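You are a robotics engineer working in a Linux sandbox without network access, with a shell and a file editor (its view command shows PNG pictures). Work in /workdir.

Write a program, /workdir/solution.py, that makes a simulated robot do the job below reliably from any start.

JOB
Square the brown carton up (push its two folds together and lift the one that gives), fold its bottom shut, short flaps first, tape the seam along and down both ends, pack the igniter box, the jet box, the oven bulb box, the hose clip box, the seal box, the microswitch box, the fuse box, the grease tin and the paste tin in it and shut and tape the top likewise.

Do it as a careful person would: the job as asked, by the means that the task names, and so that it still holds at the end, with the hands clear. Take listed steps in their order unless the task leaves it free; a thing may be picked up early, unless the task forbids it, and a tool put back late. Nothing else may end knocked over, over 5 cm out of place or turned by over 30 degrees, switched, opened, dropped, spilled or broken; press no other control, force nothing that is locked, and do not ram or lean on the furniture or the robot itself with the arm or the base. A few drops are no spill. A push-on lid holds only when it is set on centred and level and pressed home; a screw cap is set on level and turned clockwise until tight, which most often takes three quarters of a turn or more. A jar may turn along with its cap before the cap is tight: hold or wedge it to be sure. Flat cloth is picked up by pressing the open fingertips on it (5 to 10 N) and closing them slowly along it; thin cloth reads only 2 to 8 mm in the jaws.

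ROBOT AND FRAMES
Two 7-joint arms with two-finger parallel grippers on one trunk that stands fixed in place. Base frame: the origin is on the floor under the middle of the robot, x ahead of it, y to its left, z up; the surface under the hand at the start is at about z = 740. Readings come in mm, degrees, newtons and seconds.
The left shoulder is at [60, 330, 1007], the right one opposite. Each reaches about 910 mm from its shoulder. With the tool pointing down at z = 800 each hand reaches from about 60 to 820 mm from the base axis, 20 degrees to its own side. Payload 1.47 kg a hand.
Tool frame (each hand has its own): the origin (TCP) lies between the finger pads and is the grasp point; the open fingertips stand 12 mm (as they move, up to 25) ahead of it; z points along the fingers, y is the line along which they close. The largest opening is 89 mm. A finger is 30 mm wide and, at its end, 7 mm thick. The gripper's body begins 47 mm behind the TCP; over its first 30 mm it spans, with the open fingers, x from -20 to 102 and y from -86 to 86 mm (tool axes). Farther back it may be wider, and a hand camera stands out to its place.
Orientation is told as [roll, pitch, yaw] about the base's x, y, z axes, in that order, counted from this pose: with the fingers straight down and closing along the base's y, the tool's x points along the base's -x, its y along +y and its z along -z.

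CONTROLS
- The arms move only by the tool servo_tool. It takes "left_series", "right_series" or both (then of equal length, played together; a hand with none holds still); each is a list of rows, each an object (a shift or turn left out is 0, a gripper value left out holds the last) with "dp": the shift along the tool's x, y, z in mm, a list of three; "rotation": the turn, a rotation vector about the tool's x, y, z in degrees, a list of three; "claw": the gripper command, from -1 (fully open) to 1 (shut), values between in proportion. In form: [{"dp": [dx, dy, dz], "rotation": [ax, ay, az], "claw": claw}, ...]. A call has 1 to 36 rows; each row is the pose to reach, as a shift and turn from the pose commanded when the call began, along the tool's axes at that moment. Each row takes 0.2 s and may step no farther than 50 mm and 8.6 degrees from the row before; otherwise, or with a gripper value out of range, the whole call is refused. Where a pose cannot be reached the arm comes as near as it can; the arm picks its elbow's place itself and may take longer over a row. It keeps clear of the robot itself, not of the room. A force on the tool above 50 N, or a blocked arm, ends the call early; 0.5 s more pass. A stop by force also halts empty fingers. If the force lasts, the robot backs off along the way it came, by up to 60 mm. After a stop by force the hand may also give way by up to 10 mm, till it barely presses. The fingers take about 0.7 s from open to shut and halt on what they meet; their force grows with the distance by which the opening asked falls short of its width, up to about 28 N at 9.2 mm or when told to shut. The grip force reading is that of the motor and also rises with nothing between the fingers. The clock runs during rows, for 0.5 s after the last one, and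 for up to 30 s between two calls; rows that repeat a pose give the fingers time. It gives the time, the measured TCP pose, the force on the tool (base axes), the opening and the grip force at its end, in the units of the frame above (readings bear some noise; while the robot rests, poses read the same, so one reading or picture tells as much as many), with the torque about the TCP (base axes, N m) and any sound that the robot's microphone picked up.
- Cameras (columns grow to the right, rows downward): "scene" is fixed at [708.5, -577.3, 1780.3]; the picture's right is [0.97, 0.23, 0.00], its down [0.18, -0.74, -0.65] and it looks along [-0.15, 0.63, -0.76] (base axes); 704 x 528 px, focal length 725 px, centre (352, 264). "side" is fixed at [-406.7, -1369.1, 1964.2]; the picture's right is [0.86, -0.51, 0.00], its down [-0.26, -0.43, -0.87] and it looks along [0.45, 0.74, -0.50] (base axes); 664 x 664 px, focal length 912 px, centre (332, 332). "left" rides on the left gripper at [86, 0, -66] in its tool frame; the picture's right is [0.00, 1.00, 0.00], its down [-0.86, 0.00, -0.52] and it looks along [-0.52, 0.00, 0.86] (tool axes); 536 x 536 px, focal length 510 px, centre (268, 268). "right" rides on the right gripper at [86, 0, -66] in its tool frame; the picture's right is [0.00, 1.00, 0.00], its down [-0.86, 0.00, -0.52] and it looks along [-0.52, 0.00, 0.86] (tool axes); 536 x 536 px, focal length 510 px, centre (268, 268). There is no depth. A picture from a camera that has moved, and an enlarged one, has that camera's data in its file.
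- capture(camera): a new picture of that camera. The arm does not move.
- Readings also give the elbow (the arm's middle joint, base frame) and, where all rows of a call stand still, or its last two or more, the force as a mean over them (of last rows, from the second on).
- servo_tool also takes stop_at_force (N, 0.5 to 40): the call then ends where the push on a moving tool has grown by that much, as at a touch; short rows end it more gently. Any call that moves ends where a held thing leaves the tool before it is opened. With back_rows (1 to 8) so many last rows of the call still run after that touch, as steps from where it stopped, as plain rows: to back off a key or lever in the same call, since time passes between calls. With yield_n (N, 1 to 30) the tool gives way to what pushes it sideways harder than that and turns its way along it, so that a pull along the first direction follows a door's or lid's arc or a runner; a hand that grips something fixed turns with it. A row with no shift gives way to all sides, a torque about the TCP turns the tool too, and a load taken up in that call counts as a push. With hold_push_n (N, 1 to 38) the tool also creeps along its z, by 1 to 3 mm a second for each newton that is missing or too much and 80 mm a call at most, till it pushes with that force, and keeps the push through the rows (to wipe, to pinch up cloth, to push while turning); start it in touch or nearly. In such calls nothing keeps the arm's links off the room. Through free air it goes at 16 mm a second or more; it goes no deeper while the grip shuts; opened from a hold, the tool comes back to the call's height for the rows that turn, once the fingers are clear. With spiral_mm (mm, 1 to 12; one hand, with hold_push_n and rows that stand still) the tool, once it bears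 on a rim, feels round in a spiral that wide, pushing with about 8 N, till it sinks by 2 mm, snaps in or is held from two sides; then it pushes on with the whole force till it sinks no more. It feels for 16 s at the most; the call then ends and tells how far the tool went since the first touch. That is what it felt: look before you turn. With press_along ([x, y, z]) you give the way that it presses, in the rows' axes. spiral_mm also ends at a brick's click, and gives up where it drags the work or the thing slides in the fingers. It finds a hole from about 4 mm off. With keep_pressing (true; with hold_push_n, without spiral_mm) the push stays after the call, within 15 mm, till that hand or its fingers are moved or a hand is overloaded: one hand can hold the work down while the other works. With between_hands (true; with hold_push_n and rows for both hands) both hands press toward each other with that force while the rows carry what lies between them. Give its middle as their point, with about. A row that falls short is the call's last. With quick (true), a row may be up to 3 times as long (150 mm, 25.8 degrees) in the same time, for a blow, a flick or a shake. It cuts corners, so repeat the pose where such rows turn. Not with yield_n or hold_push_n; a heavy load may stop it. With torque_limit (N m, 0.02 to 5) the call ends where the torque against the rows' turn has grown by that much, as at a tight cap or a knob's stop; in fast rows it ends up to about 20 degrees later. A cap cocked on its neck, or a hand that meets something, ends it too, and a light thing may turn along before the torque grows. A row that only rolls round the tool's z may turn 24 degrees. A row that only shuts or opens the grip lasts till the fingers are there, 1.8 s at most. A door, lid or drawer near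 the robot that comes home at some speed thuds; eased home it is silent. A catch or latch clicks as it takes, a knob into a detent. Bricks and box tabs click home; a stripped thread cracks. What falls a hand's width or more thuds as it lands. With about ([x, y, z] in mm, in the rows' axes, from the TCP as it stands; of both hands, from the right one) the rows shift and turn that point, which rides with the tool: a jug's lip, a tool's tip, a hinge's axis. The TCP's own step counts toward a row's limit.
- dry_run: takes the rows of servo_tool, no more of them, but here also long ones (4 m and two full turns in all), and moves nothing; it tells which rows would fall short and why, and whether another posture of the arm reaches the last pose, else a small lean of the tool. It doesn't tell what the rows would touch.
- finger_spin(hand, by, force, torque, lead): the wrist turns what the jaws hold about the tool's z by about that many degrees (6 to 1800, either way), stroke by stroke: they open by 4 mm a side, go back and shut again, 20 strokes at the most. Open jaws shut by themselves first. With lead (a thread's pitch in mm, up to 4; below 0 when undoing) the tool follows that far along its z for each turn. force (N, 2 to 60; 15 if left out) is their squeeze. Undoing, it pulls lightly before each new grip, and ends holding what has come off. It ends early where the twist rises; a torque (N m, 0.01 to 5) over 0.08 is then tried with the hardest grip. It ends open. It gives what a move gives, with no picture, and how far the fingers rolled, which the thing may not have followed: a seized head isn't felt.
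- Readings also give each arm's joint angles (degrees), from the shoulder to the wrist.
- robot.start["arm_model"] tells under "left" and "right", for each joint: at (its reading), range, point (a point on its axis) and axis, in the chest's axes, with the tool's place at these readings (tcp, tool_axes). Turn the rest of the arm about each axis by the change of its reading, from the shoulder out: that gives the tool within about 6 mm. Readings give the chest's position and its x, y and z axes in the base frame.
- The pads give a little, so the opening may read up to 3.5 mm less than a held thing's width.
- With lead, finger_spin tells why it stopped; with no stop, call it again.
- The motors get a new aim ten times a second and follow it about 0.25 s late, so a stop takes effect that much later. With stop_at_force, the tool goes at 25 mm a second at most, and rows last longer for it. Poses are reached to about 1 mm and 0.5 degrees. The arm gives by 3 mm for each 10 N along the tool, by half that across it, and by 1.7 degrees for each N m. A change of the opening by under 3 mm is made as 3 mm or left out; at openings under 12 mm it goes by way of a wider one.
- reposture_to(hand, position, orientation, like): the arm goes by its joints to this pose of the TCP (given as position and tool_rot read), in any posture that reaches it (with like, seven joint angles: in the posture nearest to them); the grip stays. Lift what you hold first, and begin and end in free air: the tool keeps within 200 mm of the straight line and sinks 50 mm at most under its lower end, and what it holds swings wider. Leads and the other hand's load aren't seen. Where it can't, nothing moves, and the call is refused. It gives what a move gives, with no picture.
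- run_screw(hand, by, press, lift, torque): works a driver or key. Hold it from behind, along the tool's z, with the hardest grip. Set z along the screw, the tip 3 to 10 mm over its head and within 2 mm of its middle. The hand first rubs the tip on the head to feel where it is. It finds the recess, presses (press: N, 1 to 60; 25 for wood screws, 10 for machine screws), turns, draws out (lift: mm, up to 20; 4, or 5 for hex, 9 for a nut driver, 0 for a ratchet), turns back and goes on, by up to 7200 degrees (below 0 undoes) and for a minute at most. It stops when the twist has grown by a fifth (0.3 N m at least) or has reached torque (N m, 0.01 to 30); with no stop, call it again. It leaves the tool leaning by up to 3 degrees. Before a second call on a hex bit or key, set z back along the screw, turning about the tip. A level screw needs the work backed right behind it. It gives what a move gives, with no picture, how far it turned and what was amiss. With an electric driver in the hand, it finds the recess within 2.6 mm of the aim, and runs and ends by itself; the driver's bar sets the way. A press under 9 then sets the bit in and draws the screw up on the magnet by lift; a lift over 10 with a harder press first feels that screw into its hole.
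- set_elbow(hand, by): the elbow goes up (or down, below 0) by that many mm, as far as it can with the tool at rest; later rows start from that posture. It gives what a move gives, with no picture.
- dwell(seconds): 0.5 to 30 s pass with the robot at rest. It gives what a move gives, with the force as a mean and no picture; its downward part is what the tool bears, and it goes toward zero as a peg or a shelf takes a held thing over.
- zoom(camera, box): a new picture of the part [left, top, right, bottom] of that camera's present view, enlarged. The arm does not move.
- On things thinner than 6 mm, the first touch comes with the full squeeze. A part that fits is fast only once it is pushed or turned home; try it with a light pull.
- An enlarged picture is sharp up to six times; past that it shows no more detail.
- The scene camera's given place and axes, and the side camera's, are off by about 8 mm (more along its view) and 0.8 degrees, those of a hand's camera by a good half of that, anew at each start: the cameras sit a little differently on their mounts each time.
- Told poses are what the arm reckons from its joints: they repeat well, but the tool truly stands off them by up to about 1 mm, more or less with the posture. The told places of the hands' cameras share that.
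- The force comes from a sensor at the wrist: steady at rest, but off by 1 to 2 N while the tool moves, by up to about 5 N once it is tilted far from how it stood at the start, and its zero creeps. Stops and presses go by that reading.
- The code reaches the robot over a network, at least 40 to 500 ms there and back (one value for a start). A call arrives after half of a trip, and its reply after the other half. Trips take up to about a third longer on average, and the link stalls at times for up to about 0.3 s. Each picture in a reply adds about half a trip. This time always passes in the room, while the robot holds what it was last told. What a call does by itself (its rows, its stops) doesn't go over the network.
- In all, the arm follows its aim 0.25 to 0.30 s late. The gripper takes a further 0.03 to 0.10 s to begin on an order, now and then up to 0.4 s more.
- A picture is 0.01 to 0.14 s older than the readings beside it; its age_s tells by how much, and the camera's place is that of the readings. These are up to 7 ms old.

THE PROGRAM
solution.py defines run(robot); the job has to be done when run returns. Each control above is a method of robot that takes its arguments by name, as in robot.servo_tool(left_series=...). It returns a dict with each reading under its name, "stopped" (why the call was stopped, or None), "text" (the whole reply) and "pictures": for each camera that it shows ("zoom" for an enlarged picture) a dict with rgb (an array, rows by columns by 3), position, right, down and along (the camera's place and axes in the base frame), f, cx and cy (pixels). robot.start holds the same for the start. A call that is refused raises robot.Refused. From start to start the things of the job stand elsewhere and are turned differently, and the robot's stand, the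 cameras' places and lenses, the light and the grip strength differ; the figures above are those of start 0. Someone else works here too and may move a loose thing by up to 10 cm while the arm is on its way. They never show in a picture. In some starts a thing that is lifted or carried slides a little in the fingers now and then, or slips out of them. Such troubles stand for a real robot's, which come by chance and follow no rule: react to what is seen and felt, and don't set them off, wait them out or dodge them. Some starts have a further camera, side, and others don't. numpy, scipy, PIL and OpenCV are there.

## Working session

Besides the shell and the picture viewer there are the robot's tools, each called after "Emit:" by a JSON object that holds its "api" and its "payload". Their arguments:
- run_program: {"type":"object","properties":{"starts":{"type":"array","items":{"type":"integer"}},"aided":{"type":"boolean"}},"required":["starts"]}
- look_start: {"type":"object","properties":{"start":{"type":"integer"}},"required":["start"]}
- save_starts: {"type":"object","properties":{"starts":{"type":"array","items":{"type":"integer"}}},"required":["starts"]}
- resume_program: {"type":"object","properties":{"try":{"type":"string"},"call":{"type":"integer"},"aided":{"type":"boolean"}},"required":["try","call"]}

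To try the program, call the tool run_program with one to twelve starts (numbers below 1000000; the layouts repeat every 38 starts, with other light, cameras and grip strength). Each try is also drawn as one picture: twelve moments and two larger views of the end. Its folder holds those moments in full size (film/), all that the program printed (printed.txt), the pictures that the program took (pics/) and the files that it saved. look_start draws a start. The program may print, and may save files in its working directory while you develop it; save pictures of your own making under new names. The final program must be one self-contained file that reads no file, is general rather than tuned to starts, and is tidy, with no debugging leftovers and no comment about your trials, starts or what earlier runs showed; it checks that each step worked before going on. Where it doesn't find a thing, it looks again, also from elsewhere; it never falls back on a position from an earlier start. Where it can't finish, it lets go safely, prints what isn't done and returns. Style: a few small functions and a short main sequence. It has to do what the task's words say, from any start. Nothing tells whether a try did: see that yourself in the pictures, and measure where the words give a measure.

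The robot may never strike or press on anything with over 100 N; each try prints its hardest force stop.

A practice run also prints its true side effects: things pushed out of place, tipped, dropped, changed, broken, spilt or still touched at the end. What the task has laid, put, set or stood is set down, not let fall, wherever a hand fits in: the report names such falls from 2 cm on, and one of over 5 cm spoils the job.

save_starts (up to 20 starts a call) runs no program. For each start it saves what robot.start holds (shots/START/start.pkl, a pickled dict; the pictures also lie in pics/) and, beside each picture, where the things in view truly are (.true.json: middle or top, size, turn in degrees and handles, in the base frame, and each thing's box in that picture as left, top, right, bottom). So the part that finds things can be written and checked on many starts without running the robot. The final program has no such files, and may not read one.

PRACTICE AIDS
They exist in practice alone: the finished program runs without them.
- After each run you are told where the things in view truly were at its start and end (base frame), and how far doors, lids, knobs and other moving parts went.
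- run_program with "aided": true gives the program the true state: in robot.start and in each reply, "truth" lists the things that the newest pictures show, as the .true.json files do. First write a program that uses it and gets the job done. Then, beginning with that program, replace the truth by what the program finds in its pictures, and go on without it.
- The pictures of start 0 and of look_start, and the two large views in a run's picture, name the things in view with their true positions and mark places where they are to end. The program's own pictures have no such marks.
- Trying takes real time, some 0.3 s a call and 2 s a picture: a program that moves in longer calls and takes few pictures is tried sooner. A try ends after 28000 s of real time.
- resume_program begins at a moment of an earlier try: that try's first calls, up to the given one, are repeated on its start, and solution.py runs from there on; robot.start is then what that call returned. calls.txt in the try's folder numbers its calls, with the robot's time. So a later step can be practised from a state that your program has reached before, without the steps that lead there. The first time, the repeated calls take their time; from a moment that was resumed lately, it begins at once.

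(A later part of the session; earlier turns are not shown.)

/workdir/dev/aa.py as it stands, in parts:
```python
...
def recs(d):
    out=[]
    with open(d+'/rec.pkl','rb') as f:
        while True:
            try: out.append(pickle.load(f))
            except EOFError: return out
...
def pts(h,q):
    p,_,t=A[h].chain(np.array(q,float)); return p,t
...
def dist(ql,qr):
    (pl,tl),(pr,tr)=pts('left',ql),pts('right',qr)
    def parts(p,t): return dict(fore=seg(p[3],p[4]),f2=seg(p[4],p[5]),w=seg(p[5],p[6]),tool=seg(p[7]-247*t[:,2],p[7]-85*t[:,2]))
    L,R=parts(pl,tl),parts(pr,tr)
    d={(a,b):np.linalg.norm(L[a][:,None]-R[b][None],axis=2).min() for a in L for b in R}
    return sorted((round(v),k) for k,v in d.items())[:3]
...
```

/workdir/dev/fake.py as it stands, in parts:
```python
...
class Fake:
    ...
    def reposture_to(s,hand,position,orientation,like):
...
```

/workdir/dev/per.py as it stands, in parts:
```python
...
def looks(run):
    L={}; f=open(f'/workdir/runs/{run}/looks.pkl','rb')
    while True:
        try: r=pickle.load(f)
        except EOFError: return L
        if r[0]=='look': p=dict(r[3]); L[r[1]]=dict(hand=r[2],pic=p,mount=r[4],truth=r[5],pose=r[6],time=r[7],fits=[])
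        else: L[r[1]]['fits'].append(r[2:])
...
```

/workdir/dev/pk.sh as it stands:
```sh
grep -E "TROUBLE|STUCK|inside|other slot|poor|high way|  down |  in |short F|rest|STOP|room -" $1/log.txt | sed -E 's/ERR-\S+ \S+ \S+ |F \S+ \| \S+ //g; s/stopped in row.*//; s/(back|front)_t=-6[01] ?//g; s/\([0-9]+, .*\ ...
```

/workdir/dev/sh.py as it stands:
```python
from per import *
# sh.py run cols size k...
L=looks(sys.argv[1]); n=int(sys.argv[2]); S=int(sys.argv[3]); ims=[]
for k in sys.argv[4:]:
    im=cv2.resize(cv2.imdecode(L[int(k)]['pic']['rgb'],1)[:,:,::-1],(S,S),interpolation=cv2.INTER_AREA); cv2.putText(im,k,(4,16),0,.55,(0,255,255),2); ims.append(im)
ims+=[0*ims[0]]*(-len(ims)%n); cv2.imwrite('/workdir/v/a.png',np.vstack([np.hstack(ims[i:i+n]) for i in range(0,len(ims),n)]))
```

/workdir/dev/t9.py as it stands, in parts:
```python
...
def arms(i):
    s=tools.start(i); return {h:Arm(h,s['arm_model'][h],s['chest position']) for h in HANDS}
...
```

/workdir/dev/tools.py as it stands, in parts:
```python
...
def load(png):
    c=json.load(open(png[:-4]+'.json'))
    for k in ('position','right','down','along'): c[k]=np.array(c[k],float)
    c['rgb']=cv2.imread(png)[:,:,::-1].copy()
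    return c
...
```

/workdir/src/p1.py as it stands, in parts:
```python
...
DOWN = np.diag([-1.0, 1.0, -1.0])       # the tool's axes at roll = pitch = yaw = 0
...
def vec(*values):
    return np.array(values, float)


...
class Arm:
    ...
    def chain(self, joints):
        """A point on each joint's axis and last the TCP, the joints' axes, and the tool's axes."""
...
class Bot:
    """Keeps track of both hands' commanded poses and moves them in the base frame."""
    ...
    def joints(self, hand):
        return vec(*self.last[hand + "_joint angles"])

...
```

```bash
cd /workdir/dev && python3 sh.py 065_start4 3 340 35 37 38 && cd .. && awk '/== stage 6/,0' runs/065_start28/log.txt | sed -E 's/F \S+ \| \S+ //; s/(back|front|left|right)_(t|b|wall)=\S+ //g; s/approached as far as the arm can: //' | cut -c1-150 | head -14; echo; grep -A32 "== stage 2" runs/065_start30/log.txt | sed -E 's/(back|front|left|right)_(wall)=\S+ //g' | cut -c1-130 | sed -n '8,32p'
```

```text
== stage 6 at 1132.7
#1158 shifted ERR-l[2, 7, -2]/1 ERR-r[-1, -6, -2]/1 (559, 15, 796, -15, 90)
   see 67 carton ((90, 46), (90, 90)) 1.14 err 1.1 0.5 -1.2
   see 67 carton ((90, 46), (90, 90)) 1.14 err 2.5 0.0 -1.2
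   see 68 tape gun  1.09 err 0.8 -0.6 -0.4
   see 69 tape gun  1.06 err 2.8 -0.6 -0.9
#1194 gun 22.0 28.2 (558, 14, 792, -15, 90)
#1210 held  ERR-l[2, -2, 12]/1 (558, 14, 792, -15, 90)
#1219 free  ERR-l[2, -2, 12]/1 (558, 14, 792, -15, 90)
#1222   press 4.0  ERR-l[2, -2, 12]/1 (558, 14, 792, -15, 90)
#1223   press 6.8  ERR-l[2, -2, 12]/1 (558, 14, 792, -15, 90)
#1224   press 7.9  ERR-l[2, -2, 12]/1 (558, 14, 792, -15, 90)
#1227 far top  ERR-l[2, -2, 12]/1 (558, 14, 792, -15, 90)
#1231 on top  ERR-l[2, -2, 12]/1 (558, 14, 792, -15, 90)

#330   press 12.6 F -1,2,16 | 2,-1,6 right_b=92 ERR-l[1, -2, 11]/0 ERR-r[2, -2, 9]/1 (559, 23, 866, 166, 90)
#331   press 18.7 F -1,1,16 | 2,-1,6 right_b=92 ERR-l[1, -2, 11]/0 ERR-r[2, -1, 9]/1 (559, 23, 866, 166, 90)
#332   press 24.6 F -1,2,16 | 2,-1,6 right_b=92 ERR-l[1, -2, 11]/0 ERR-r[1, -2, 9]/1 (559, 23, 866, 166, 90)
#333   press 30.6 F -1,2,16 | 2,-1,6 right_b=92 ERR-l[1, -2, 11]/0 ERR-r[2, -1, 9]/1 (559, 23, 866, 166, 90)
#334   press 36.8 F -1,1,16 | 2,-1,6 right_b=92 ERR-l[1, -2, 11]/0 ERR-r[2, -1, 9]/1 (559, 23, 866, 166, 90)
#334 TROUBLE the right hand did not meet the carton F -1,1,16 | 2,-1,6 right_b=92 ERR-l[1, -2, 11]/0 ERR-r[2, -1, 9]/1 (559, 23, 8
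#338 STOP F 0,0,-0 | 0,-0,-1 right_b=92 back_b=53 front_b=53 ERR-l[0, 0, 46]/0 ERR-r[2, -1, 9]/1 (547, 26, 866, 165, 90) stopped i
#347 TROUBLE stopped (right hand): the held thing left the tool; the commanded pose is now the measured one F -1,-0,-1 | -1,-0,-0 
   see 23 fallen gun (1,) 0.68 [ 627. -209.   77.]
   see 24 fallen gun (1,) 0.66 err -0.8 0.6 1.3
#409 gun 22.0 21.8 F 0,-0,-0 | 0,-0,0  (481, 50, 866, 160, 90)
#413   hang [ 577. -330.  941.] 22.0 None yaw None tilt None F 0,-0,-1 | -0,-0,-2  (481, 50, 866, 160, 90)
#416 STOP F 0,0,-1 | -0,-0,0 front_b=53 back_b=53 ERR-r[-27, -35, 110]/0 (481, 50, 866, 160, 90) stopped in row 11 (right hand): t
#416 TROUBLE stopped in row 11 (right hand): the held thing left the tool; the commanded pose is now the measured one F 0,0,-1 | -
   see 26 fallen gun (2,) 0.92 err 9.9 26.6 -0.2
   see 27 fallen gun (2,) 0.77 err 9.4 26.5 -0.3
   see 29 fallen gun (2,) 0.68 [ 663. -287. -105.]
   see 30 fallen gun (2,) 0.71 err -90.5 26.2 -57.4
   see 32 fallen gun (2,) 0.71 [ 663. -286. -106.]
   see 33 fallen gun (2,) 0.70 err -90.4 26.2 -57.3
#604 TROUBLE the tape gun could not be laid back F 0,0,-0 | -0,0,0 front_b=53 (481, 50, 866, 160, 90)
   see 34 carton ((90, 90), (0, 0)) 0.91 err -1.1 -0.6 2.2
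   see 34 carton ((90, 46), (0, 0)) 0.99 err -0.9 -0.4 2.0
   see 35 tape gun  0.82 err -53.3 -12.3 84.3
   see 36 tape gun  0.88 err -50.9 -12.3 84.4
```

View /workdir/v/a.png

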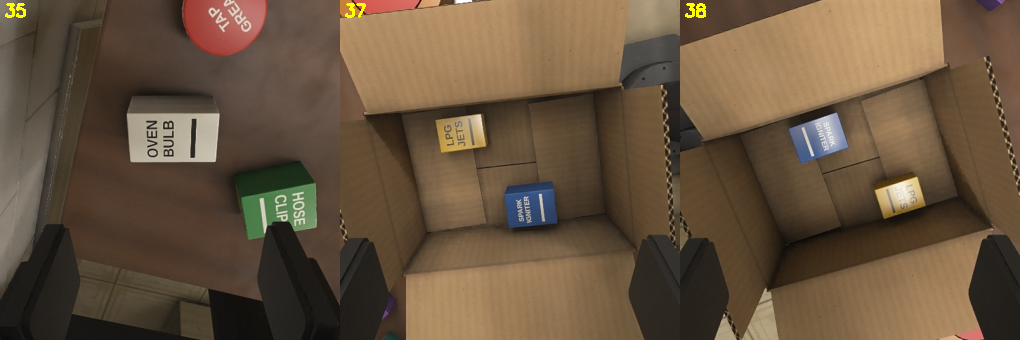

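```bash
cd /workdir && grep -h "^refused" runs/0[4-6]*/log.txt | sed 's/it found no way there; nothing moved/NW/' | awk '!s[$(NF-3) $(NF-2)]++' | cut -c1-150 | head -14; cat > dev/t1.py <<'E'
from aa import *
R=recs('/workdir/runs/065_start4')
for t in (300,330,1149,1160,1167):
    print(t,[np.round([x for x in R if x[0]==h and x[7]<=t+0.6][-1][4]).astype(int).tolist() for h in ('left','right')])
ql=[x for x in R if x[0]=='left' and x[7]<=1168][-1][4]
a,b=np.array([49.7,-18.4,-14,145.1,110.6,-36.4,-84.2]),np.array([27,-14,-6,138,90,-2,-32])
for q in np.linspace(a,b,4): p,t=pts('right',q); print(p[7].round(),p[3].round(),t[:,2].round(2),t[:,0].round(2),dist(ql,q)[0])
print(A['right'].limits.tolist())
E
cd dev && python3 t1.py; cd ..; awk '/== stage 6/,0' runs/065_start28/log.txt | sed -E 's/F \S+ \| \S+ //; s/(back|front|left|right)_(t|b|wall)=\S+ //g; s/approached as far as the arm can: //' | cut -c1-130 | sed -n '22,50p' | grep -vE "press|cut 4"
```

```text
refused right [-54. -17.  65. 140.  62.   4. -44.] [ 1.000e-01 -2.600e+01  2.210e+01  1.301e+02  9.140e+01 -1.510e+01
refused right [-54. -17.  65. 141.  62.   4. -44.] [-1.00e-01 -2.66e+01  2.25e+01  1.32e+02  8.58e+01 -1.50e+01 -3.52e+01] NW
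refused right [-59. -10.  67. 138.  53.   1. -41.] [ -4.1 -26.6  26.  131.7  81.2 -20.  -35.6] NW
refused right [ 128.    9. -100.  133.  100.   -7.  -41.] [114.2 -22.4 -76.1 120.4 122.9 -31.3 -34.6] NW
refused right [-27.   5.  35. 106.  50.  40.  24.] [-45.4  -7.9  59.5 136.5  58.6   3.2 -51.9] NW
refused right [-36.   8.  48. 112.  42.  32.  25.] [-38.9  -5.6  52.5 136.4  53.9   1.7 -49.1] NW
refused right [ 111.   17. -100.  133.   76.   12.  -64.] [107.9 -15.4 -77.4 124.2 111.6 -20.  -45. ] NW
refused left [ 48.  36.  -0.  50.  -0.  90. -68.] [31.8 28.8  3.7 50.1 -0.8 95.  10.4] NW
refused right [122.  10. -95. 133.  89. -10. -23.] [111.1 -25.9 -72.4 125.  115.  -35.5 -25.2] NW
refused left [36. 30. -0. 61.  0. 88.  9.] [ 49.9  35.6  -0.3  52.2   0.1  91.2 -67.3] NW
refused right [ 90.  16. -83. 125.  78.  21. -75.] [109.3 -24.  -69.3 118.2 100.1 -22.2 -42. ] NW
refused right [-3. 52. 50. 35. -5. 76. 78.] [  5.9  73.9  53.2  -3.1  -8.1 101.6 100. ] NW
refused right [ 27. -14.  -6. 138.  90.  -2. -32.] [ 49.7 -18.4 -14.  145.1 110.6 -36.4 -84.2] NW
refused right [131. -56. -57.  70. 113. -77. -62.] [158.6 -72.4 -66.4  32.1 118.2 -93.  -53. ] NW
300 [[20, 20, 5, 52, 0, 100, 88], [-10, -3, 3, 112, 0, 71, 84]]
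330 [[36, 6, 10, 121, -19, 37, 46], [-24, -43, 44, 164, 44, 10, -11]]
1149 [[26, 26, -3, 54, 2, 97, 86], [39, 29, -15, 164, 22, -54, 16]]
1160 [[42, -2, 4, 112, -13, 53, 38], [50, -18, -14, 145, 111, -36, -84]]
1167 [[46, 12, -2, 127, -22, 25, 48], [50, -18, -14, 145, 111, -36, -84]]
[ 463. -274.  991.] [  41. -372. 1301.] [ 0.71 -0.1  -0.69] [ 0.69 -0.09  0.72] (192, ('tool', 'f2'))
[ 506. -256. 1008.] [  40. -362. 1302.] [ 0.77  0.03 -0.64] [ 0.61 -0.34  0.72] (199, ('tool', 'f2'))
[ 541. -240. 1024.] [  41. -352. 1303.] [ 0.79  0.16 -0.59] [ 0.57 -0.55  0.61] (211, ('tool', 'f2'))
[ 566. -226. 1038.] [  44. -344. 1304.] [ 0.78  0.28 -0.56] [ 0.56 -0.7   0.43] (227, ('tool', 'f2'))
[[-175.0, 175.0], [-116.0, 118.0], [-175.0, 175.0], [-3.0, 181.0], [-175.0, 175.0], [-95.0, 178.0], [-175.0, 175.0]]
#1266 over ERR-l[3, 3, 8]/1 (567, 9, 792, -21, 90)
#1268 round ERR-l[3, 3, 8]/1 (567, 9, 792, -21, 90)
#1274 SOUND ERR-l[4, 1, 6]/1 ERR-r[-3, 2, -48]/2 (568, 7, 792, -21, 90) heard: rip, snap, rip
#1274 deep real 117.6 -63.4 50.4 ERR-l[4, 1, 6]/1 (568, 7, 792, -21, 90) heard: rip, snap, rip
#1275 SOUND ERR-l[3, -1, 6]/0 ERR-r[14, -4, 12]/7 (570, 5, 792, -20, 90) heard: snap
#1278 off ERR-l[3, -1, 5]/0 (570, 5, 792, -20, 90)
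   see 74 carton ((90, 90), (90, 90)) 0.80 err 4.9 0.3 -0.7
   see 74 carton ((90, 46), (90, 90)) 0.93 err 1.9 0.0 -0.0
   see 75 tape gun  1.11 err 1.2 -0.2 -0.5
   see 76 tape gun  1.05 err 3.1 1.3 -1.7
#1358 gun 22.0 27.7 (567, 101, 792, 7, 90)
#1373 held  ERR-l[2, -2, 10]/0 (567, 101, 792, 7, 90)
strain right 250 [-46.  48.  69.  84.  -0.  69.  96.]
#1381 STOP  ERR-l[2, -2, 10]/0 ERR-r[84, 59, 32]/0 (567, 101, 792, 7, 90) right hand out of reach, row 5 (row 5: the arm is stretc
#1381 TROUBLE the right hand could not reach its goal  ERR-l[2, -2, 10]/0 (567, 101, 792, 7, 90) right hand out of reach, row 5 (r
#1382 STOP  ERR-l[1, -1, 13]/1 (567, 101, 792, 7, 90) right hand out of reach, row 1 (row 1: the arm is stretched; short by 7.0 mm
#1383 STOP ERR-l[10, 2, 19]/0 (566, 101, 792, 7, 90) stopped in row 3 (left hand): the held thing left the tool; the commanded pos
refused right [-3. 52. 50. 35. -5. 76. 78.] [  5.9  73.9  53.2  -3.1  -8.1 101.6 100. ] it found no way there; nothing moved
refused right [-12.  29.  47.  73.  -2.  50.  55.] [  5.9  73.9  53.2  -3.1  -8.1 101.6 100. ] it found no way there; nothing move
refused right [-21.   7.  44. 111.   1.  24.  33.] [  5.9  73.9  53.2  -3.1  -8.1 101.6 100. ] it found no way there; nothing move
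refused right [-30. -15.  41. 148.   4.  -2.  10.] [  5.9  73.9  53.2  -3.1  -8.1 101.6 100. ] it found no way there; nothing move
#1393 STOP (566, 101, 792, 7, 90) right hand out of reach, row 1 (row 1: joint 4 at its end (1 is at the shoulder); short by 11.0 
#1393 TROUBLE the right hand could not reach its goal (566, 101, 792, 7, 90) right hand out of reach, row 1 (row 1: joint 4 at its
#1394 STOP ERR-r[2, 0, -10]/0 (566, 101, 792, 7, 90) right hand out of reach, row 3 (row 3: joint 4 at its end (1 is at the should
   see 79 fallen gun (2,) 0.81 [ 726. -210. -108.]
```

```bash
cd /workdir && awk '/== stage 6/,0' runs/065_start28/log.txt | sed -E 's/(back|front|left|right)_(wall)=\S+ //g; s/ERR-l\S+ \S+ \S+ //' | cut -c1-110 | sed -n '12,22p'; echo;  grep -A9 "== stage 2" runs/065_start30/log.txt | sed -E 's/(back|front|left|right)_(wall)=\S+ //g' | cut -c1-130; python3 - <<'E'
import pickle
for s in (30,28):
    S=pickle.load(open(f'/workdir/runs/065_start{s}/state2.pkl','rb')); print(S['box'],S['flat'],S['gun'],S['foot'][:2])
E
cd dev; python3 - <<'E'
from per import *
for r in ('065_start30','065_start28'):
    L=looks(r); print([(k,l['hand'][0],round(l['time'])) for k,l in L.items() if l['hand']=='right'])
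E
```

```text
#1224   press 7.9 F -2,3,17 | 7,-1,-4  (558, 14, 792, -15, 90)
#1227 far top F -2,3,17 | 7,-2,-4  (558, 14, 792, -15, 90)
#1231 on top F -2,3,17 | 2,-0,-2  (558, 14, 792, -15, 90)
#1232   press 2.0 F -2,2,17 | 3,0,2  (558, 14, 792, -15, 90)
#1233   press 2.7 F -2,2,17 | 3,0,3  (558, 14, 792, -15, 90)
#1234   press 3.2 F -2,2,17 | 2,0,4  (558, 14, 792, -15, 90)
#1239 left off F -1,0,0 | 2,0,5 back_t=48 (561, 19, 792, -18, 90)
#1248 middle F -1,0,0 | 3,-2,4 back_t=48 (561, 19, 792, -18, 90)
#1252 near F -0,-0,0 | 4,-0,5 back_t=48 (561, 19, 792, -18, 90)
#1262 held F -5,2,19 | 4,1,5 back_t=58 (566, 11, 792, -20, 90)
#1266 over F 2,5,11 | 3,-0,-4 back_t=81 (567, 9, 792, -21, 90)

== stage 2 at 273.6
   see 18 tape gun  1.12 err 1.3 1.9 -0.1
   see 19 tape gun  1.04 err 3.2 0.8 -0.1
#298 gun 22.0 21.5 F 0,-0,-1 | 0,-0,1  (559, 23, 866, 166, 90)
#315 held F -2,2,17 | 0,-1,-4 right_b=92 ERR-l[1, -2, 11]/0 (559, 22, 866, 166, 90)
#325 free F -1,2,16 | 1,-0,4 right_b=92 ERR-l[1, -2, 11]/0 ERR-r[1, 0, 6]/0 (559, 23, 866, 166, 90)
#328   press 6.5 F -1,1,16 | 2,-1,6 right_b=92 ERR-l[1, -2, 11]/0 ERR-r[2, -2, 8]/1 (559, 23, 866, 166, 90)
#330   press 12.6 F -1,2,16 | 2,-1,6 right_b=92 ERR-l[1, -2, 11]/0 ERR-r[2, -2, 9]/1 (559, 23, 866, 166, 90)
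#331   press 18.7 F -1,1,16 | 2,-1,6 right_b=92 ERR-l[1, -2, 11]/0 ERR-r[2, -1, 9]/1 (559, 23, 866, 166, 90)
#332   press 24.6 F -1,2,16 | 2,-1,6 right_b=92 ERR-l[1, -2, 11]/0 ERR-r[1, -2, 9]/1 (559, 23, 866, 166, 90)
(array([538.29128972, -51.90745285, 165.3313742 ]), ('up', (90, 46), (0, 0))) [603.36291968  -3.19370054 189.01280607] [ 568.41916263 -284.53173162    6.75079827] (np.float64(1067.0248915128964), np.float64(-203.1937005422851))
(array([539.6932099 , -63.37415337, 164.76197548]), ('up', (90, 46), (0, 0))) [494.57014295 -15.21363153 174.40440774] [ 623.11246264 -240.15050279   -0.81077466] (np.float64(1094.2884528137404), np.float64(-215.21363153074992))
[(9, 'r', 51), (10, 'r', 54), (11, 'r', 57), (12, 'r', 60), (18, 'r', 280), (19, 'r', 290), (20, 'r', 298), (21, 'r', 325), (22, 'r', 356), (23, 'r', 359), (24, 'r', 392), (25, 'r', 421), (26, 'r', 425), (27, 'r', 459), (28, 'r', 485), (29, 'r', 488), (30, 'r', 522), (31, 'r', 547), (32, 'r', 550), (33, 'r', 583), (35, 'r', 621), (36, 'r', 632), (38, 'r', 671), (39, 'r', 680)]
[(9, 'r', 45), (10, 'r', 48), (11, 'r', 51), (12, 'r', 54), (13, 'r', 60), (19, 'r', 280), (20, 'r', 289), (21, 'r', 297), (22, 'r', 325), (23, 'r', 382), (24, 'r', 415), (26, 'r', 433), (27, 'r', 445), (68, 'r', 1176), (69, 'r', 1186), (70, 'r', 1194), (71, 'r', 1219), (72, 'r', 1278), (73, 'r', 1325), (75, 'r', 1340), (76, 'r', 1350), (77, 'r', 1358), (78, 'r', 1404), (79, 'r', 1407), (80, 'r', 1439), (81, 'r', 1464), (82, 'r', 1467), (83, 'r', 1500), (84, 'r', 1543), (86, 'r', 1562), (87, 'r', 1571), (88, 'r', 1578), (89, 'r', 1634)]
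```

```bash
cd /workdir/dev && python3 sh.py 065_start30 3 330 20 21 23 && cp ../v/a.png ../v/b.png && python3 sh.py 065_start28 3 330 70 71 72 && python3 -c "
import cv2,numpy as np
cv2.imwrite('/workdir/v/a.png',np.vstack([cv2.imread('/workdir/v/b.png'),cv2.imread('/workdir/v/a.png')]))"
```

```text
(no output)
```

View /workdir/v/a.png

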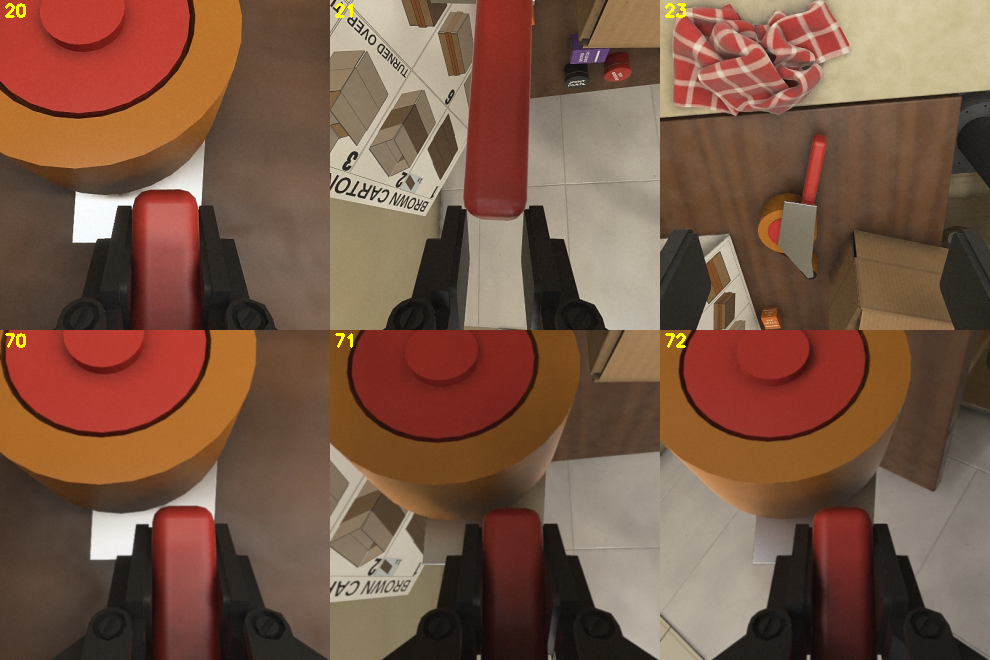

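```bash
cd /workdir && for f in runs/0[56]*/log.txt; do awk -v f=$f '/== stage/{st=$3} /on top/{p=""} /  press/{p=$3" "$7} /left off/{n++; s=$0; bad=(s ~ /(back|front)_[tb]=[0-8][0-9]? /); printf "%s s%s %s press %s | ", substr(f,6,length(f)-13), st, bad?"BAD":"ok", p}' $f; done | sed 's/_start/_/g' | fold -w 4000; echo; awk '/== stage 2/,/== stage 3/' runs/065_start28/log.txt | sed -E 's/(back|front|left|right)_(wall)=\S+ //g; s/ERR-l\S+ \S+ \S+ //' | cut -c1-110 | sed -n '10,16p'; awk '/== stage 5/,/== stage 6/' runs/065_start28/log.txt | cut -c1-130 | grep -E "long|short"
```

```text
051_1 s0 ok press  | 051_1 s2 ok press 2.8 0,-0,4 | 051_1 s6 ok press 2.1 1,0,4 | 051_13 s0 ok press  | 051_21 s0 ok press  | 051_21 s2 ok press 3.6 0,0,4 | 051_21 s6 ok press 3.7 1,0,4 | 051_23 s0 ok press  | 051_23 s2 ok press 6.7 2,-0,5 | 051_23 s6 ok press 5.9 3,-0,5 | 055_10 s6 ok press 4.5 1,2,4 | 057_11 s2 ok press 3.4 0,0,3 | 057_11 s6 ok press 0.5 1,-0,3 | 057_13 s2 ok press 2.9 -0,1,4 | 057_18 s2 ok press 2.3 0,-1,4 | 057_27 s2 ok press 3.2 -0,-0,4 | 057_27 s6 ok press 3.2 -1,1,3 | 057_33 s2 ok press 2.5 -1,0,5 | 057_37 s2 ok press 2.5 -1,-0,4 | 057_37 s6 ok press 2.3 0,-1,4 | 057_8 s2 ok press 3.4 2,-0,5 | 059_13 s6 ok press 3.4 0,0,4 | 064_44 s2 ok press 3.2 -2,-0,4 | 064_46 s2 ok press 2.1 -0,0,3 | 064_46 s6 ok press 2.6 -1,1,3 | 065_14 s2 ok press 3.8 -1,-3,4 | 065_17 s2 ok press 2.4 2,-0,3 | 065_17 s6 ok press 2.6 2,-0,3 | 065_2 s2 ok press 4.3 0,-0,4 | 065_23 s2 ok press 1.0 7,-2,4 | 065_23 s2 ok press 5.5 2,-1,5 | 065_23 s2 ok press 3.4 3,-1,5 | 065_28 s2 ok press 3.1 2,0,5 | 065_28 s6 BAD press 3.2 2,0,4 | 065_34 s2 ok press 1.1 1,-0,3 | 065_34 s6 ok press 2.3 0,-1,3 | 065_4 s2 ok press 2.1 -1,2,4 | 
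#333 far top F -3,2,18 | 6,-1,-4  (559, 10, 866, 165, 90) heard: rip, rip
#337 on top F -2,2,17 | 2,0,-0  (559, 10, 866, 165, 90) heard: rip
#338   press 1.8 F -2,2,17 | 2,0,2  (559, 10, 866, 165, 90)
#339   press 2.8 F -2,2,17 | 2,0,4  (559, 10, 866, 165, 90)
#339   press 3.1 F -2,2,17 | 2,0,5  (559, 10, 866, 165, 90)
#345 left off F -0,0,-0 | 2,0,6  (559, 11, 866, 165, 90)
#354 middle F 0,0,0 | 2,0,5  (559, 11, 866, 165, 90) heard: rip
#1052 short F 3,0,1 | -2,2,2 left_t=138 right_t=141 (490, 17, 792, -5, 90)
#1057 short rest F -0,0,0 | 0,1,0 left_t=80 right_t=83 front_t=-61 back_t=-61 (490, 17, 792, -5, 90)
#1122 long F -3,7,15 | -2,-6,13  ERR-l[1, 2, 8]/0 ERR-r[2, -2, 7]/0 (490, 16, 792, -5, 90)
#1124 long rest F -0,0,1 | 1,-0,0 front_t=46 back_t=46 left_t=87 right_t=87 (490, 16, 792, -5, 90)
```

```bash
cd /workdir && for f in runs/0[56]*/log.txt; do awk -v f=$f '/== stage/{st=$3} /far top/{if ($0 !~ /rip/) printf "%s s%s norip | ", substr(f,6,length(f)-13), st}' $f; done; echo; awk '/== stage 2/,/== stage 3/' runs/065_start28/log.txt | grep -E "deep|cut|off|LENG|SOUND" | sed -E 's/(back|front|left|right)_(wall)=\S+ //g; s/ERR-l\S+ \S+ \S+ //' | cut -c1-130; awk '/== stage 2/,/== stage 3/' runs/065_start23/log.txt | grep -E "LENG|sat|TROUBLE|far top|deep|see.*carton" | sed -E 's/(back|front|left|right)_(wall)=\S+ //g; s/ERR-l\S+ \S+ \S+ //' | cut -c1-130 | head -22; cd dev;  python3 sh.py 065_start28 4 260 19 20 68 69
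```

```text
055_start10 s6 norip | 065_start23 s2 norip | 065_start28 s6 norip | 
#345 left off F -0,0,-0 | 2,0,6  (559, 11, 866, 165, 90)
#376 deep real 121.4 -62.4 50.7 F 0,0,16 | -3,2,-3  (560, 10, 866, 165, 90) heard: rip
#377 cut 46 real 120.9 -62.7 44.6 F 0,1,16 | -2,2,-4  (560, 10, 866, 165, 90)
#379 SOUND F 0,0,16 | -4,2,-2  ERR-r[9, -2, 6]/5 (560, 10, 866, 165, 90) heard: snap
#379 cut 42 real 121.9 -63.5 40.6 F 0,0,16 | -4,2,-2  (560, 10, 866, 165, 90) heard: snap
#382 off F -0,1,16 | 2,0,-4  (560, 10, 866, 165, 90)
LENGTHS [np.int64(69), np.int64(57)]
#370 far top F -4,0,18 | 5,-2,-3  (561, 158, 866, 165, 90) heard: rip, rip
#417 deep real 124.5 -63.1 50.5 F -0,0,16 | -4,2,-2  (562, 156, 866, 165, 90)
   see 24 carton ((90, 90), (0, 0)) 1.03 err 0.6 -0.5 0.1
   see 24 carton ((90, 46), (0, 0)) 0.92 err 0.9 -0.7 0.9
sat 1 [50 52 52 52 52 52 52 52 52 52 52 52 52 52] [51 52 52 52 52]
sat -1 [75 76 76 75 76 75 75 75 75 55 51 51 51 51] [51 52 51 51 52]
LENGTHS [np.int64(10), np.int64(63)]
#582 far top F -5,2,17 | 6,-2,-4  (561, 156, 866, 165, 90)
#632 deep real 116.9 -62.5 50.6 F 0,0,15 | -3,2,-3  (565, 156, 866, 165, 90)
   see 33 carton ((90, 90), (0, 0)) 1.02 err 0.8 -0.8 0.5
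   see 33 carton ((90, 90), (0, 0)) 1.02 err 0.8 -0.8 0.5
sat 1 [51 52 52 52 52 52 51 52 52 52 52 52 52 52] [51 52 52 52 52]
sat -1 [75 75 75 75 75 74 75 75 68 53 51 50 52 51] [51 51 52 52 52]
LENGTHS [np.int64(10), np.int64(61)]
#797 far top F -5,2,18 | 6,-2,-3  (563, 157, 866, 165, 90) heard: rip
#847 deep real 118.7 -62.5 50.4 F -0,0,15 | -3,2,-2  (566, 156, 866, 165, 90) heard: rip
   see 42 carton ((90, 90), (0, 0)) 1.05 err 0.9 -0.4 0.6
   see 42 carton ((90, 90), (0, 0)) 1.05 err 0.9 -0.4 0.6
sat 1 [77 76 77 78 78 78 78 79 78 70 52 52 52 52] [51 51 52 52 52]
sat -1 [76 76 75 75 75 75 75 77 72 53 51 52 52 51] [51 53 52 52 53]
LENGTHS [np.int64(65), np.int64(61)]
```

View /workdir/v/a.png

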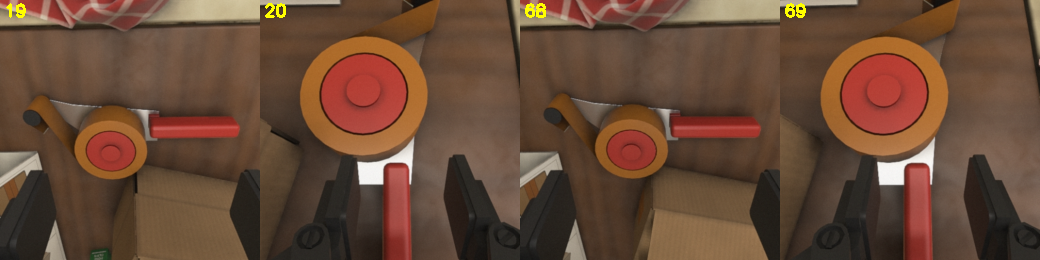

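```bash
cd /workdir && f(){ sed -E 's/(back|front|left|right)_(wall)=\S+ //g; s/ERR-l\S+ \S+ \S+ //; s/F \S+ \| //; s/, (866|792), /,/; s/, 90\)/)/; s/heard: //; s/ +/ /g' | cut -c1-90 | tr '\n' '|'; echo; echo; }; awk '/== stage 2/,/== stage 3/' runs/065_start23/log.txt | grep -E "^#" | awk '{t=substr($1,2)+0} t>355 && t<430' | f;  awk '/== stage 2/,/== stage 3/' runs/065_start23/log.txt | grep -E "^#" | awk '{t=substr($1,2)+0} t>565 && t<640' | f; grep -E "^#" runs/055_start10/log.txt | grep -A22 " free " | tail -23| f; grep -E "see.*gun|mount" runs/065_start23/log.txt | head -8 | tr '\n' '|'
```

```text
#362 free 1,-1,-3 (561, 158,165)|#366 press 4.0 5,-2,-2 (561, 158,165)|#367 press 5.3 6,-2,-3 (561, 158,165)|#370 far top 5,-2,-3 (561, 158,165) rip, rip|#375 on top 8,-2,3 ERR-r[3, -3, 7]/3 (561, 158,165) rip|#376 press 0.5 8,-2,4 ERR-r[3, -3, 7]/3 (561, 158,165)|#377 press 1.0 7,-2,4 ERR-r[3, -3, 8]/3 (561, 158,165)|#383 left off 2,-1,8 ERR-r[-1, 1, 10]/1 (561, 158,165)|#393 middle 3,0,6 ERR-r[-2, 2, 7]/2 (561, 158,165)|#397 SOUND 3,-0,6 ERR-r[-92, 26, -17]/12 (561, 158,165) snap, rip|#397 near 3,-0,6 (561, 158,165) snap, rip|#407 held 3,-0,6 ERR-r[-2, 2, 6]/2 (560, 157,165)|#411 SOUND 2,-0,-3 ERR-r[-37, 10, -5]/2 (561, 157,165) snap|#411 over 2,-0,-3 (561, 157,165) snap|#413 round -4,1,-3 (562, 156,165)|#414 press 1.4 -5,2,-3 (562, 156,165)|#417 deep real 124.5 -63.1 50.5 -4,2,-2 (562, 156,165)|#419 cut 46 real 123.7 -62.6 44.5 -4,1,-3 (563, 156,165)|#420 cut 42 real 125.8 -60.7 40.9 -9,1,0 ERR-r[-6, 3, 0]/1 (564, 156,165)|#422 cut 38 real 128.5 -58.7 36.7 -9,3,2 ERR-r[-6, 4, 2]/1 (564, 156,165)|#423 cut 34 real 130.9 -57.1 33.1 -11,2,5 ERR-r[-7, 5, 3]/1 (564, 156,165)|#428 cut 46 real 123.4 -53.7 44.7 -3,1,-3 (564, 156,165)|

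#573 free 2,-0,-3 (561, 156,165)|#577 press 4.4 5,-2,-3 (561, 156,165)|#578 press 6.8 6,-2,-3 (561, 156,165)|#579 press 8.1 7,-2,-3 (561, 156,165)|#582 far top 6,-2,-4 (561, 156,165)|#586 on top 2,-0,-3 (561, 156,165)|#588 press 2.9 2,-1,0 (561, 156,165)|#589 press 4.7 2,-1,4 (561, 156,165)|#590 press 5.1 2,-1,4 (561, 156,165)|#591 press 5.5 2,-1,5 (561, 156,165)|#597 left off 2,-1,6 (561, 156,165)|#606 middle 2,-1,7 (562, 157,165)|#610 near 4,0,6 (562, 157,165)|#620 held 3,-0,6 (562, 157,165)|#624 over 2,-0,-4 (563, 157,165)|#626 round 0,0,-3 (563, 157,165)|#627 press 4.9 -2,1,-3 (564, 156,165)|#628 press 7.0 -4,1,-3 (565, 156,165)|#629 press 7.9 -4,1,-3 (565, 156,165)|#632 deep real 116.9 -62.5 50.6 -3,2,-3 (565, 156,165)|#634 cut 46 real 116.5 -63.5 44.5 -2,1,-4 (565, 156,165)|#636 cut 42 real 117.2 -62.6 40.6 -5,2,-1 (565, 156,165)|#637 cut 38 real 119.7 -60.7 37.0 -6,2,0 (566, 156,165)|#639 cut 34 real 122.9 -59.1 32.8 -8,1,2 ERR-r[-5, 3, 2]/1 (566, 157,165)|

#1542 free 0,2,-3 left_t=104 front_t=-4 (558, 209,-15)|#1546 press 4.0 4,1,-4 left_t=104 front_t=-4 (558, 209,-15)|#1547 press 6.0 5,1,-3 left_t=104 front_t=-4 (558, 209,-15)|#1548 press 7.0 5,1,-4 left_t=104 front_t=-4 (558, 209,-15)|#1551 far top 5,1,-4 left_t=104 front_t=-4 (558, 209,-15)|#1556 on top 2,2,1 left_t=104 front_t=-4 (558, 209,-15)|#1557 press 1.2 2,2,2 left_t=104 front_t=-4 (558, 209,-15)|#1558 press 2.2 2,2,3 left_t=104 front_t=-4 (558, 209,-15)|#1559 press 2.8 1,2,3 left_t=104 front_t=-4 (558, 209,-15)|#1560 press 3.5 1,2,3 left_t=104 front_t=-4 (558, 209,-15)|#1561 press 4.0 1,2,3 left_t=104 front_t=-4 (558, 209,-15)|#1562 press 4.5 1,2,4 left_t=104 front_t=-4 (558, 209,-15)|#1569 left off 0,3,0 left_t=62 front_t=-6 (602, 236,-38)|#1578 middle 2,2,-2 left_t=62 front_t=-6 back_t=-59 (595, 237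,-39)|#1582 near 2,1,-3 front_t=-6 left_t=67 back_t=-59 (542, 237,-53)|#1586 STOP 0,1,-4 front_t=-27 left_t=-4 (558, 51,-101) stopped in row 1 (left hand): the h|#1594 held -0,0,-3 front_t=-65 left_t=-3 (560, 50,-101, 89)|#1596 STOP 1,1,-3 front_t=-60 ERR-r[-13, 2, 2]/3 (561, 50,-102, 89) the right forearm lean|#1596 TROUBLE stopped in row 8 (right hand): the arm was blocked (forearm on the robot's b|#1620 STOP -1,2,4 front_t=-92 right_t=85 ERR-r[7, 3, -119]/5 (594, -61,-153) hardest press|#1620 TROUBLE stopped in row 9 (right hand): the force on the tool passed its limit at 51 |#1654 TROUBLE FINAL the carton was not found in the form that it should have -0,1,-4 front|#1669 STOP -0,1,0 front_t=-43 right_t=51 ERR-r[0, 0, 25]/0 (594, -61,-153) hardest press o|
```

```bash
cd /workdir && awk '$0 ~ /11(6[4-9]|7[0-6])\./' runs/065_start4/calls.txt | cut -c1-110; cat > solution.py <<'E'
import numpy as np, pickle
from scipy.spatial.transform import Rotation as Rot
E
cd src && cat p1.py dbg.py model.py > ../solution.py && cat >> ../solution.py <<'E'
RESUME=1
def run(robot):
    bot=Bot(robot); arm=bot.arms['right']; q0=bot.joints('right'); print(q0)
    def go(q,like=True,dz=0):
        p,_,t=arm.chain(np.array(q,float)); o=Rot.from_matrix(t@DOWN).as_euler('xyz',degrees=True)
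        try:
            r=robot.reposture_to(hand='right',position=(p[7]+dz*Z).tolist(),orientation=o.tolist(),**(dict(like=list(map(float,q))) if like else {}))
            print('ok',np.round(q),p[7].round(),'->',np.round(r['right_joint angles']),r['stopped']); bot.last=r; return True
        except robot.Refused as e: print('no',np.round(q),p[7].round(),str(e)[:80]); return False
    goal=vec(-19,-4,9,123,50,67,71)
    for k in (0.33,0.45,0.22,0.11,0.03,0):
        if go(q0+k*(goal-q0)): break
    for n in range(8):
        q=bot.joints('right')
        if abs(q-goal).max()<5: break
        for k in (1,0.6,0.4,0.25,0.12):
            if go(q+k*(goal-q)): break
E
```

```text
534 1164.9 s servo_tool
535 1166.4 s servo_tool
536 1167.3 s servo_tool
537 1174.3 s servo_tool
538 1176.4 s servo_tool
```

Emit:
{"api": "resume_program", "payload": {"try": "065_start4", "call": 536, "aided": true}}

```text
start 4: the program ran to its end; ended at 1175 s after 8 calls; force stops 0; side effects: spares carton back top is still touched; spares carton front top is still touched; tape gun is still touched; picture: runs/066_start4/film.png
truly, at the start (base frame, mm): igniter box middle [408.0, 367.0, 758.0], turned -85.0 degrees; brown carton inside top [420.0, 58.0, 818.0], turned -81.0 degrees; jet box middle [595.0, 239.0, 754.0], turned 177.0 degrees; oven bulb box middle [503.0, 363.0, 757.0], turned 19.0 degrees; hose clip box middle [471.0, 269.0, 756.0], turned -147.0 degrees; seal box middle [689.0, 360.0, 753.0], turned 30.0 degrees; microswitch box middle [695.0, 78.0, 755.0], turned 31.0 degrees; fuse box middle [691.0, 163.0, 752.0], turned -147.0 degrees; grease tin middle [579.0, 361.0, 756.0], turned 61.0 degrees; paste tin middle [727.0, 276.0,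 756.0], turned 154.0 degrees; brown carton back wall middle [487.0, -83.0, 751.0], turned to 178.0 degrees (shut 90.0, open 0.0); brown carton back bottom flap middle [400.0, -97.0, 751.0], turned to 0.0 degrees (shut 90.0, open 0.0); brown carton left wall middle [458.0, 100.0, 748.0], turned to 2.0 degrees (shut 90.0, open 0.0); brown carton right wall middle [493.0, -118.0, 744.0], turned to 2.0 degrees (shut 90.0, open 0.0); brown carton front bottom flap middle [376.0, 51.0, 742.0], turned to 0.0 degrees (shut 90.0, open 0.0); brown carton back top flap middle [575.0, -69.0, 751.0], turned to 0.0 degrees (shut 90.0, open 0.0)
truly, at the end (base frame, mm): brown carton middle [561.0, 21.0, 792.0], turned -15.0 degrees; igniter box middle [526.0, -2.0, 764.0], turned -104.0 degrees; brown carton inside top [541.0, -53.0, 748.0], turned -15.0 degrees; jet box middle [579.0, -109.0, 761.0], turned -104.0 degrees; oven bulb box middle [444.0, 375.0, 757.0], turned 12.0 degrees; hose clip box middle [512.0, -48.0, 763.0], turned 78.0 degrees; seal box middle [601.0, -17.0, 760.0], turned -105.0 degrees; microswitch box middle [588.0, -56.0, 762.0], turned -105.0 degrees; fuse box middle [512.0, -95.0, 758.0], turned -103.0 degrees; grease tin middle [531.0, -51.0, 792.0], turned -54.0 degrees; paste tin middle [545.0, -7.0, 796.0], turned 53.0 degrees; brown carton left top flap middle [472.0, -33.0, 839.0], turned to 90.0 degrees (shut 90.0, open 0.0); brown carton left wall middle [435.0, -24.0, 792.0], turned to 88.6 degrees (shut 90.0, open 0.0); red tape gun middle [550.0, -260.0, 958.0], turned 73.0 degrees; brown carton front top flap middle [551.0, -15.0, 843.0], turned to 90.3 degrees (shut 90.0, open 0.0); brown carton back top flap middle [534.0, -91.0,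 843.0], turned to 90.3 degrees (shut 90.0, open 0.0)
truly, parts that move: brown carton back wall turns from 90 (shut) to 0 (open) degrees: 178 at the start, 66.6 to 178 on the way, 91.4 at the end; brown carton back bottom flap turns from 90 (shut) to 0 (open) degrees: 0 at the start, 0 to 90.3 on the way, 90 at the end; brown carton left wall turns from 90 (shut) to 0 (open) degrees: 2 at the start, 2 to 135 on the way, 88.6 at the end; brown carton right wall turns from 90 (shut) to 0 (open) degrees: 2 at the start, 2 to 135 on the way, 88.6 at the end; brown carton front bottom flap turns from 90 (shut) to 0 (open) degrees: 0 at the start, 0 to 90.3 on the way, 90 at the end; brown carton back top flap turns from 90 (shut) to 0 (open) degrees: 0 at the start, -105 to 90.3 on the way, 90.3 at the end; brown carton right bottom flap turns from 90 (shut) to 0 (open) degrees: -0 at the start, -0 to 151.5 on the way, 89.8 at the end; brown carton right top flap turns from 90 (shut) to 0 (open) degrees: -0 at the start, -0 to 143 on the way, 87.8 at the end
[ 49.7 -18.4 -14.  145.1 110.6 -36.4 -84.2]
no [ 27. -14.  -6. 138.  91.  -2. -33.] [ 567. -230. 1035.] it found no way there; nothing moved
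no [ 19. -12.  -4. 135.  83.  10. -14.] [ 585. -220. 1043.] it found no way there; nothing moved
ok [ 35. -15.  -9. 140.  97. -14. -50.] [ 541. -242. 1023.] -> [ 37. -15. -11. 140.  97. -14. -50.] None
no [-19.  -4.   9. 123.  50.  67.  71.] [ 532. -260. 1011.] it found no way there; nothing moved
no [  3.  -8.   1. 130.  69.  35.  22.] [ 589. -217. 1039.] it found no way there; nothing moved
no [ 14. -11.  -3. 133.  78.  19.  -2.] [ 592. -216. 1044.] it found no way there; nothing moved
ok [ 23. -12.  -6. 136.  85.   6. -20.] [ 581. -222. 1041.] -> [ 22. -12.  -5. 136.  86.   7. -20.] None
ok [-19.  -4.   9. 123.  50.  67.  71.] [ 532. -260. 1011.] -> [-16.  -4.   6. 123.  50.  67.  71.] None
```

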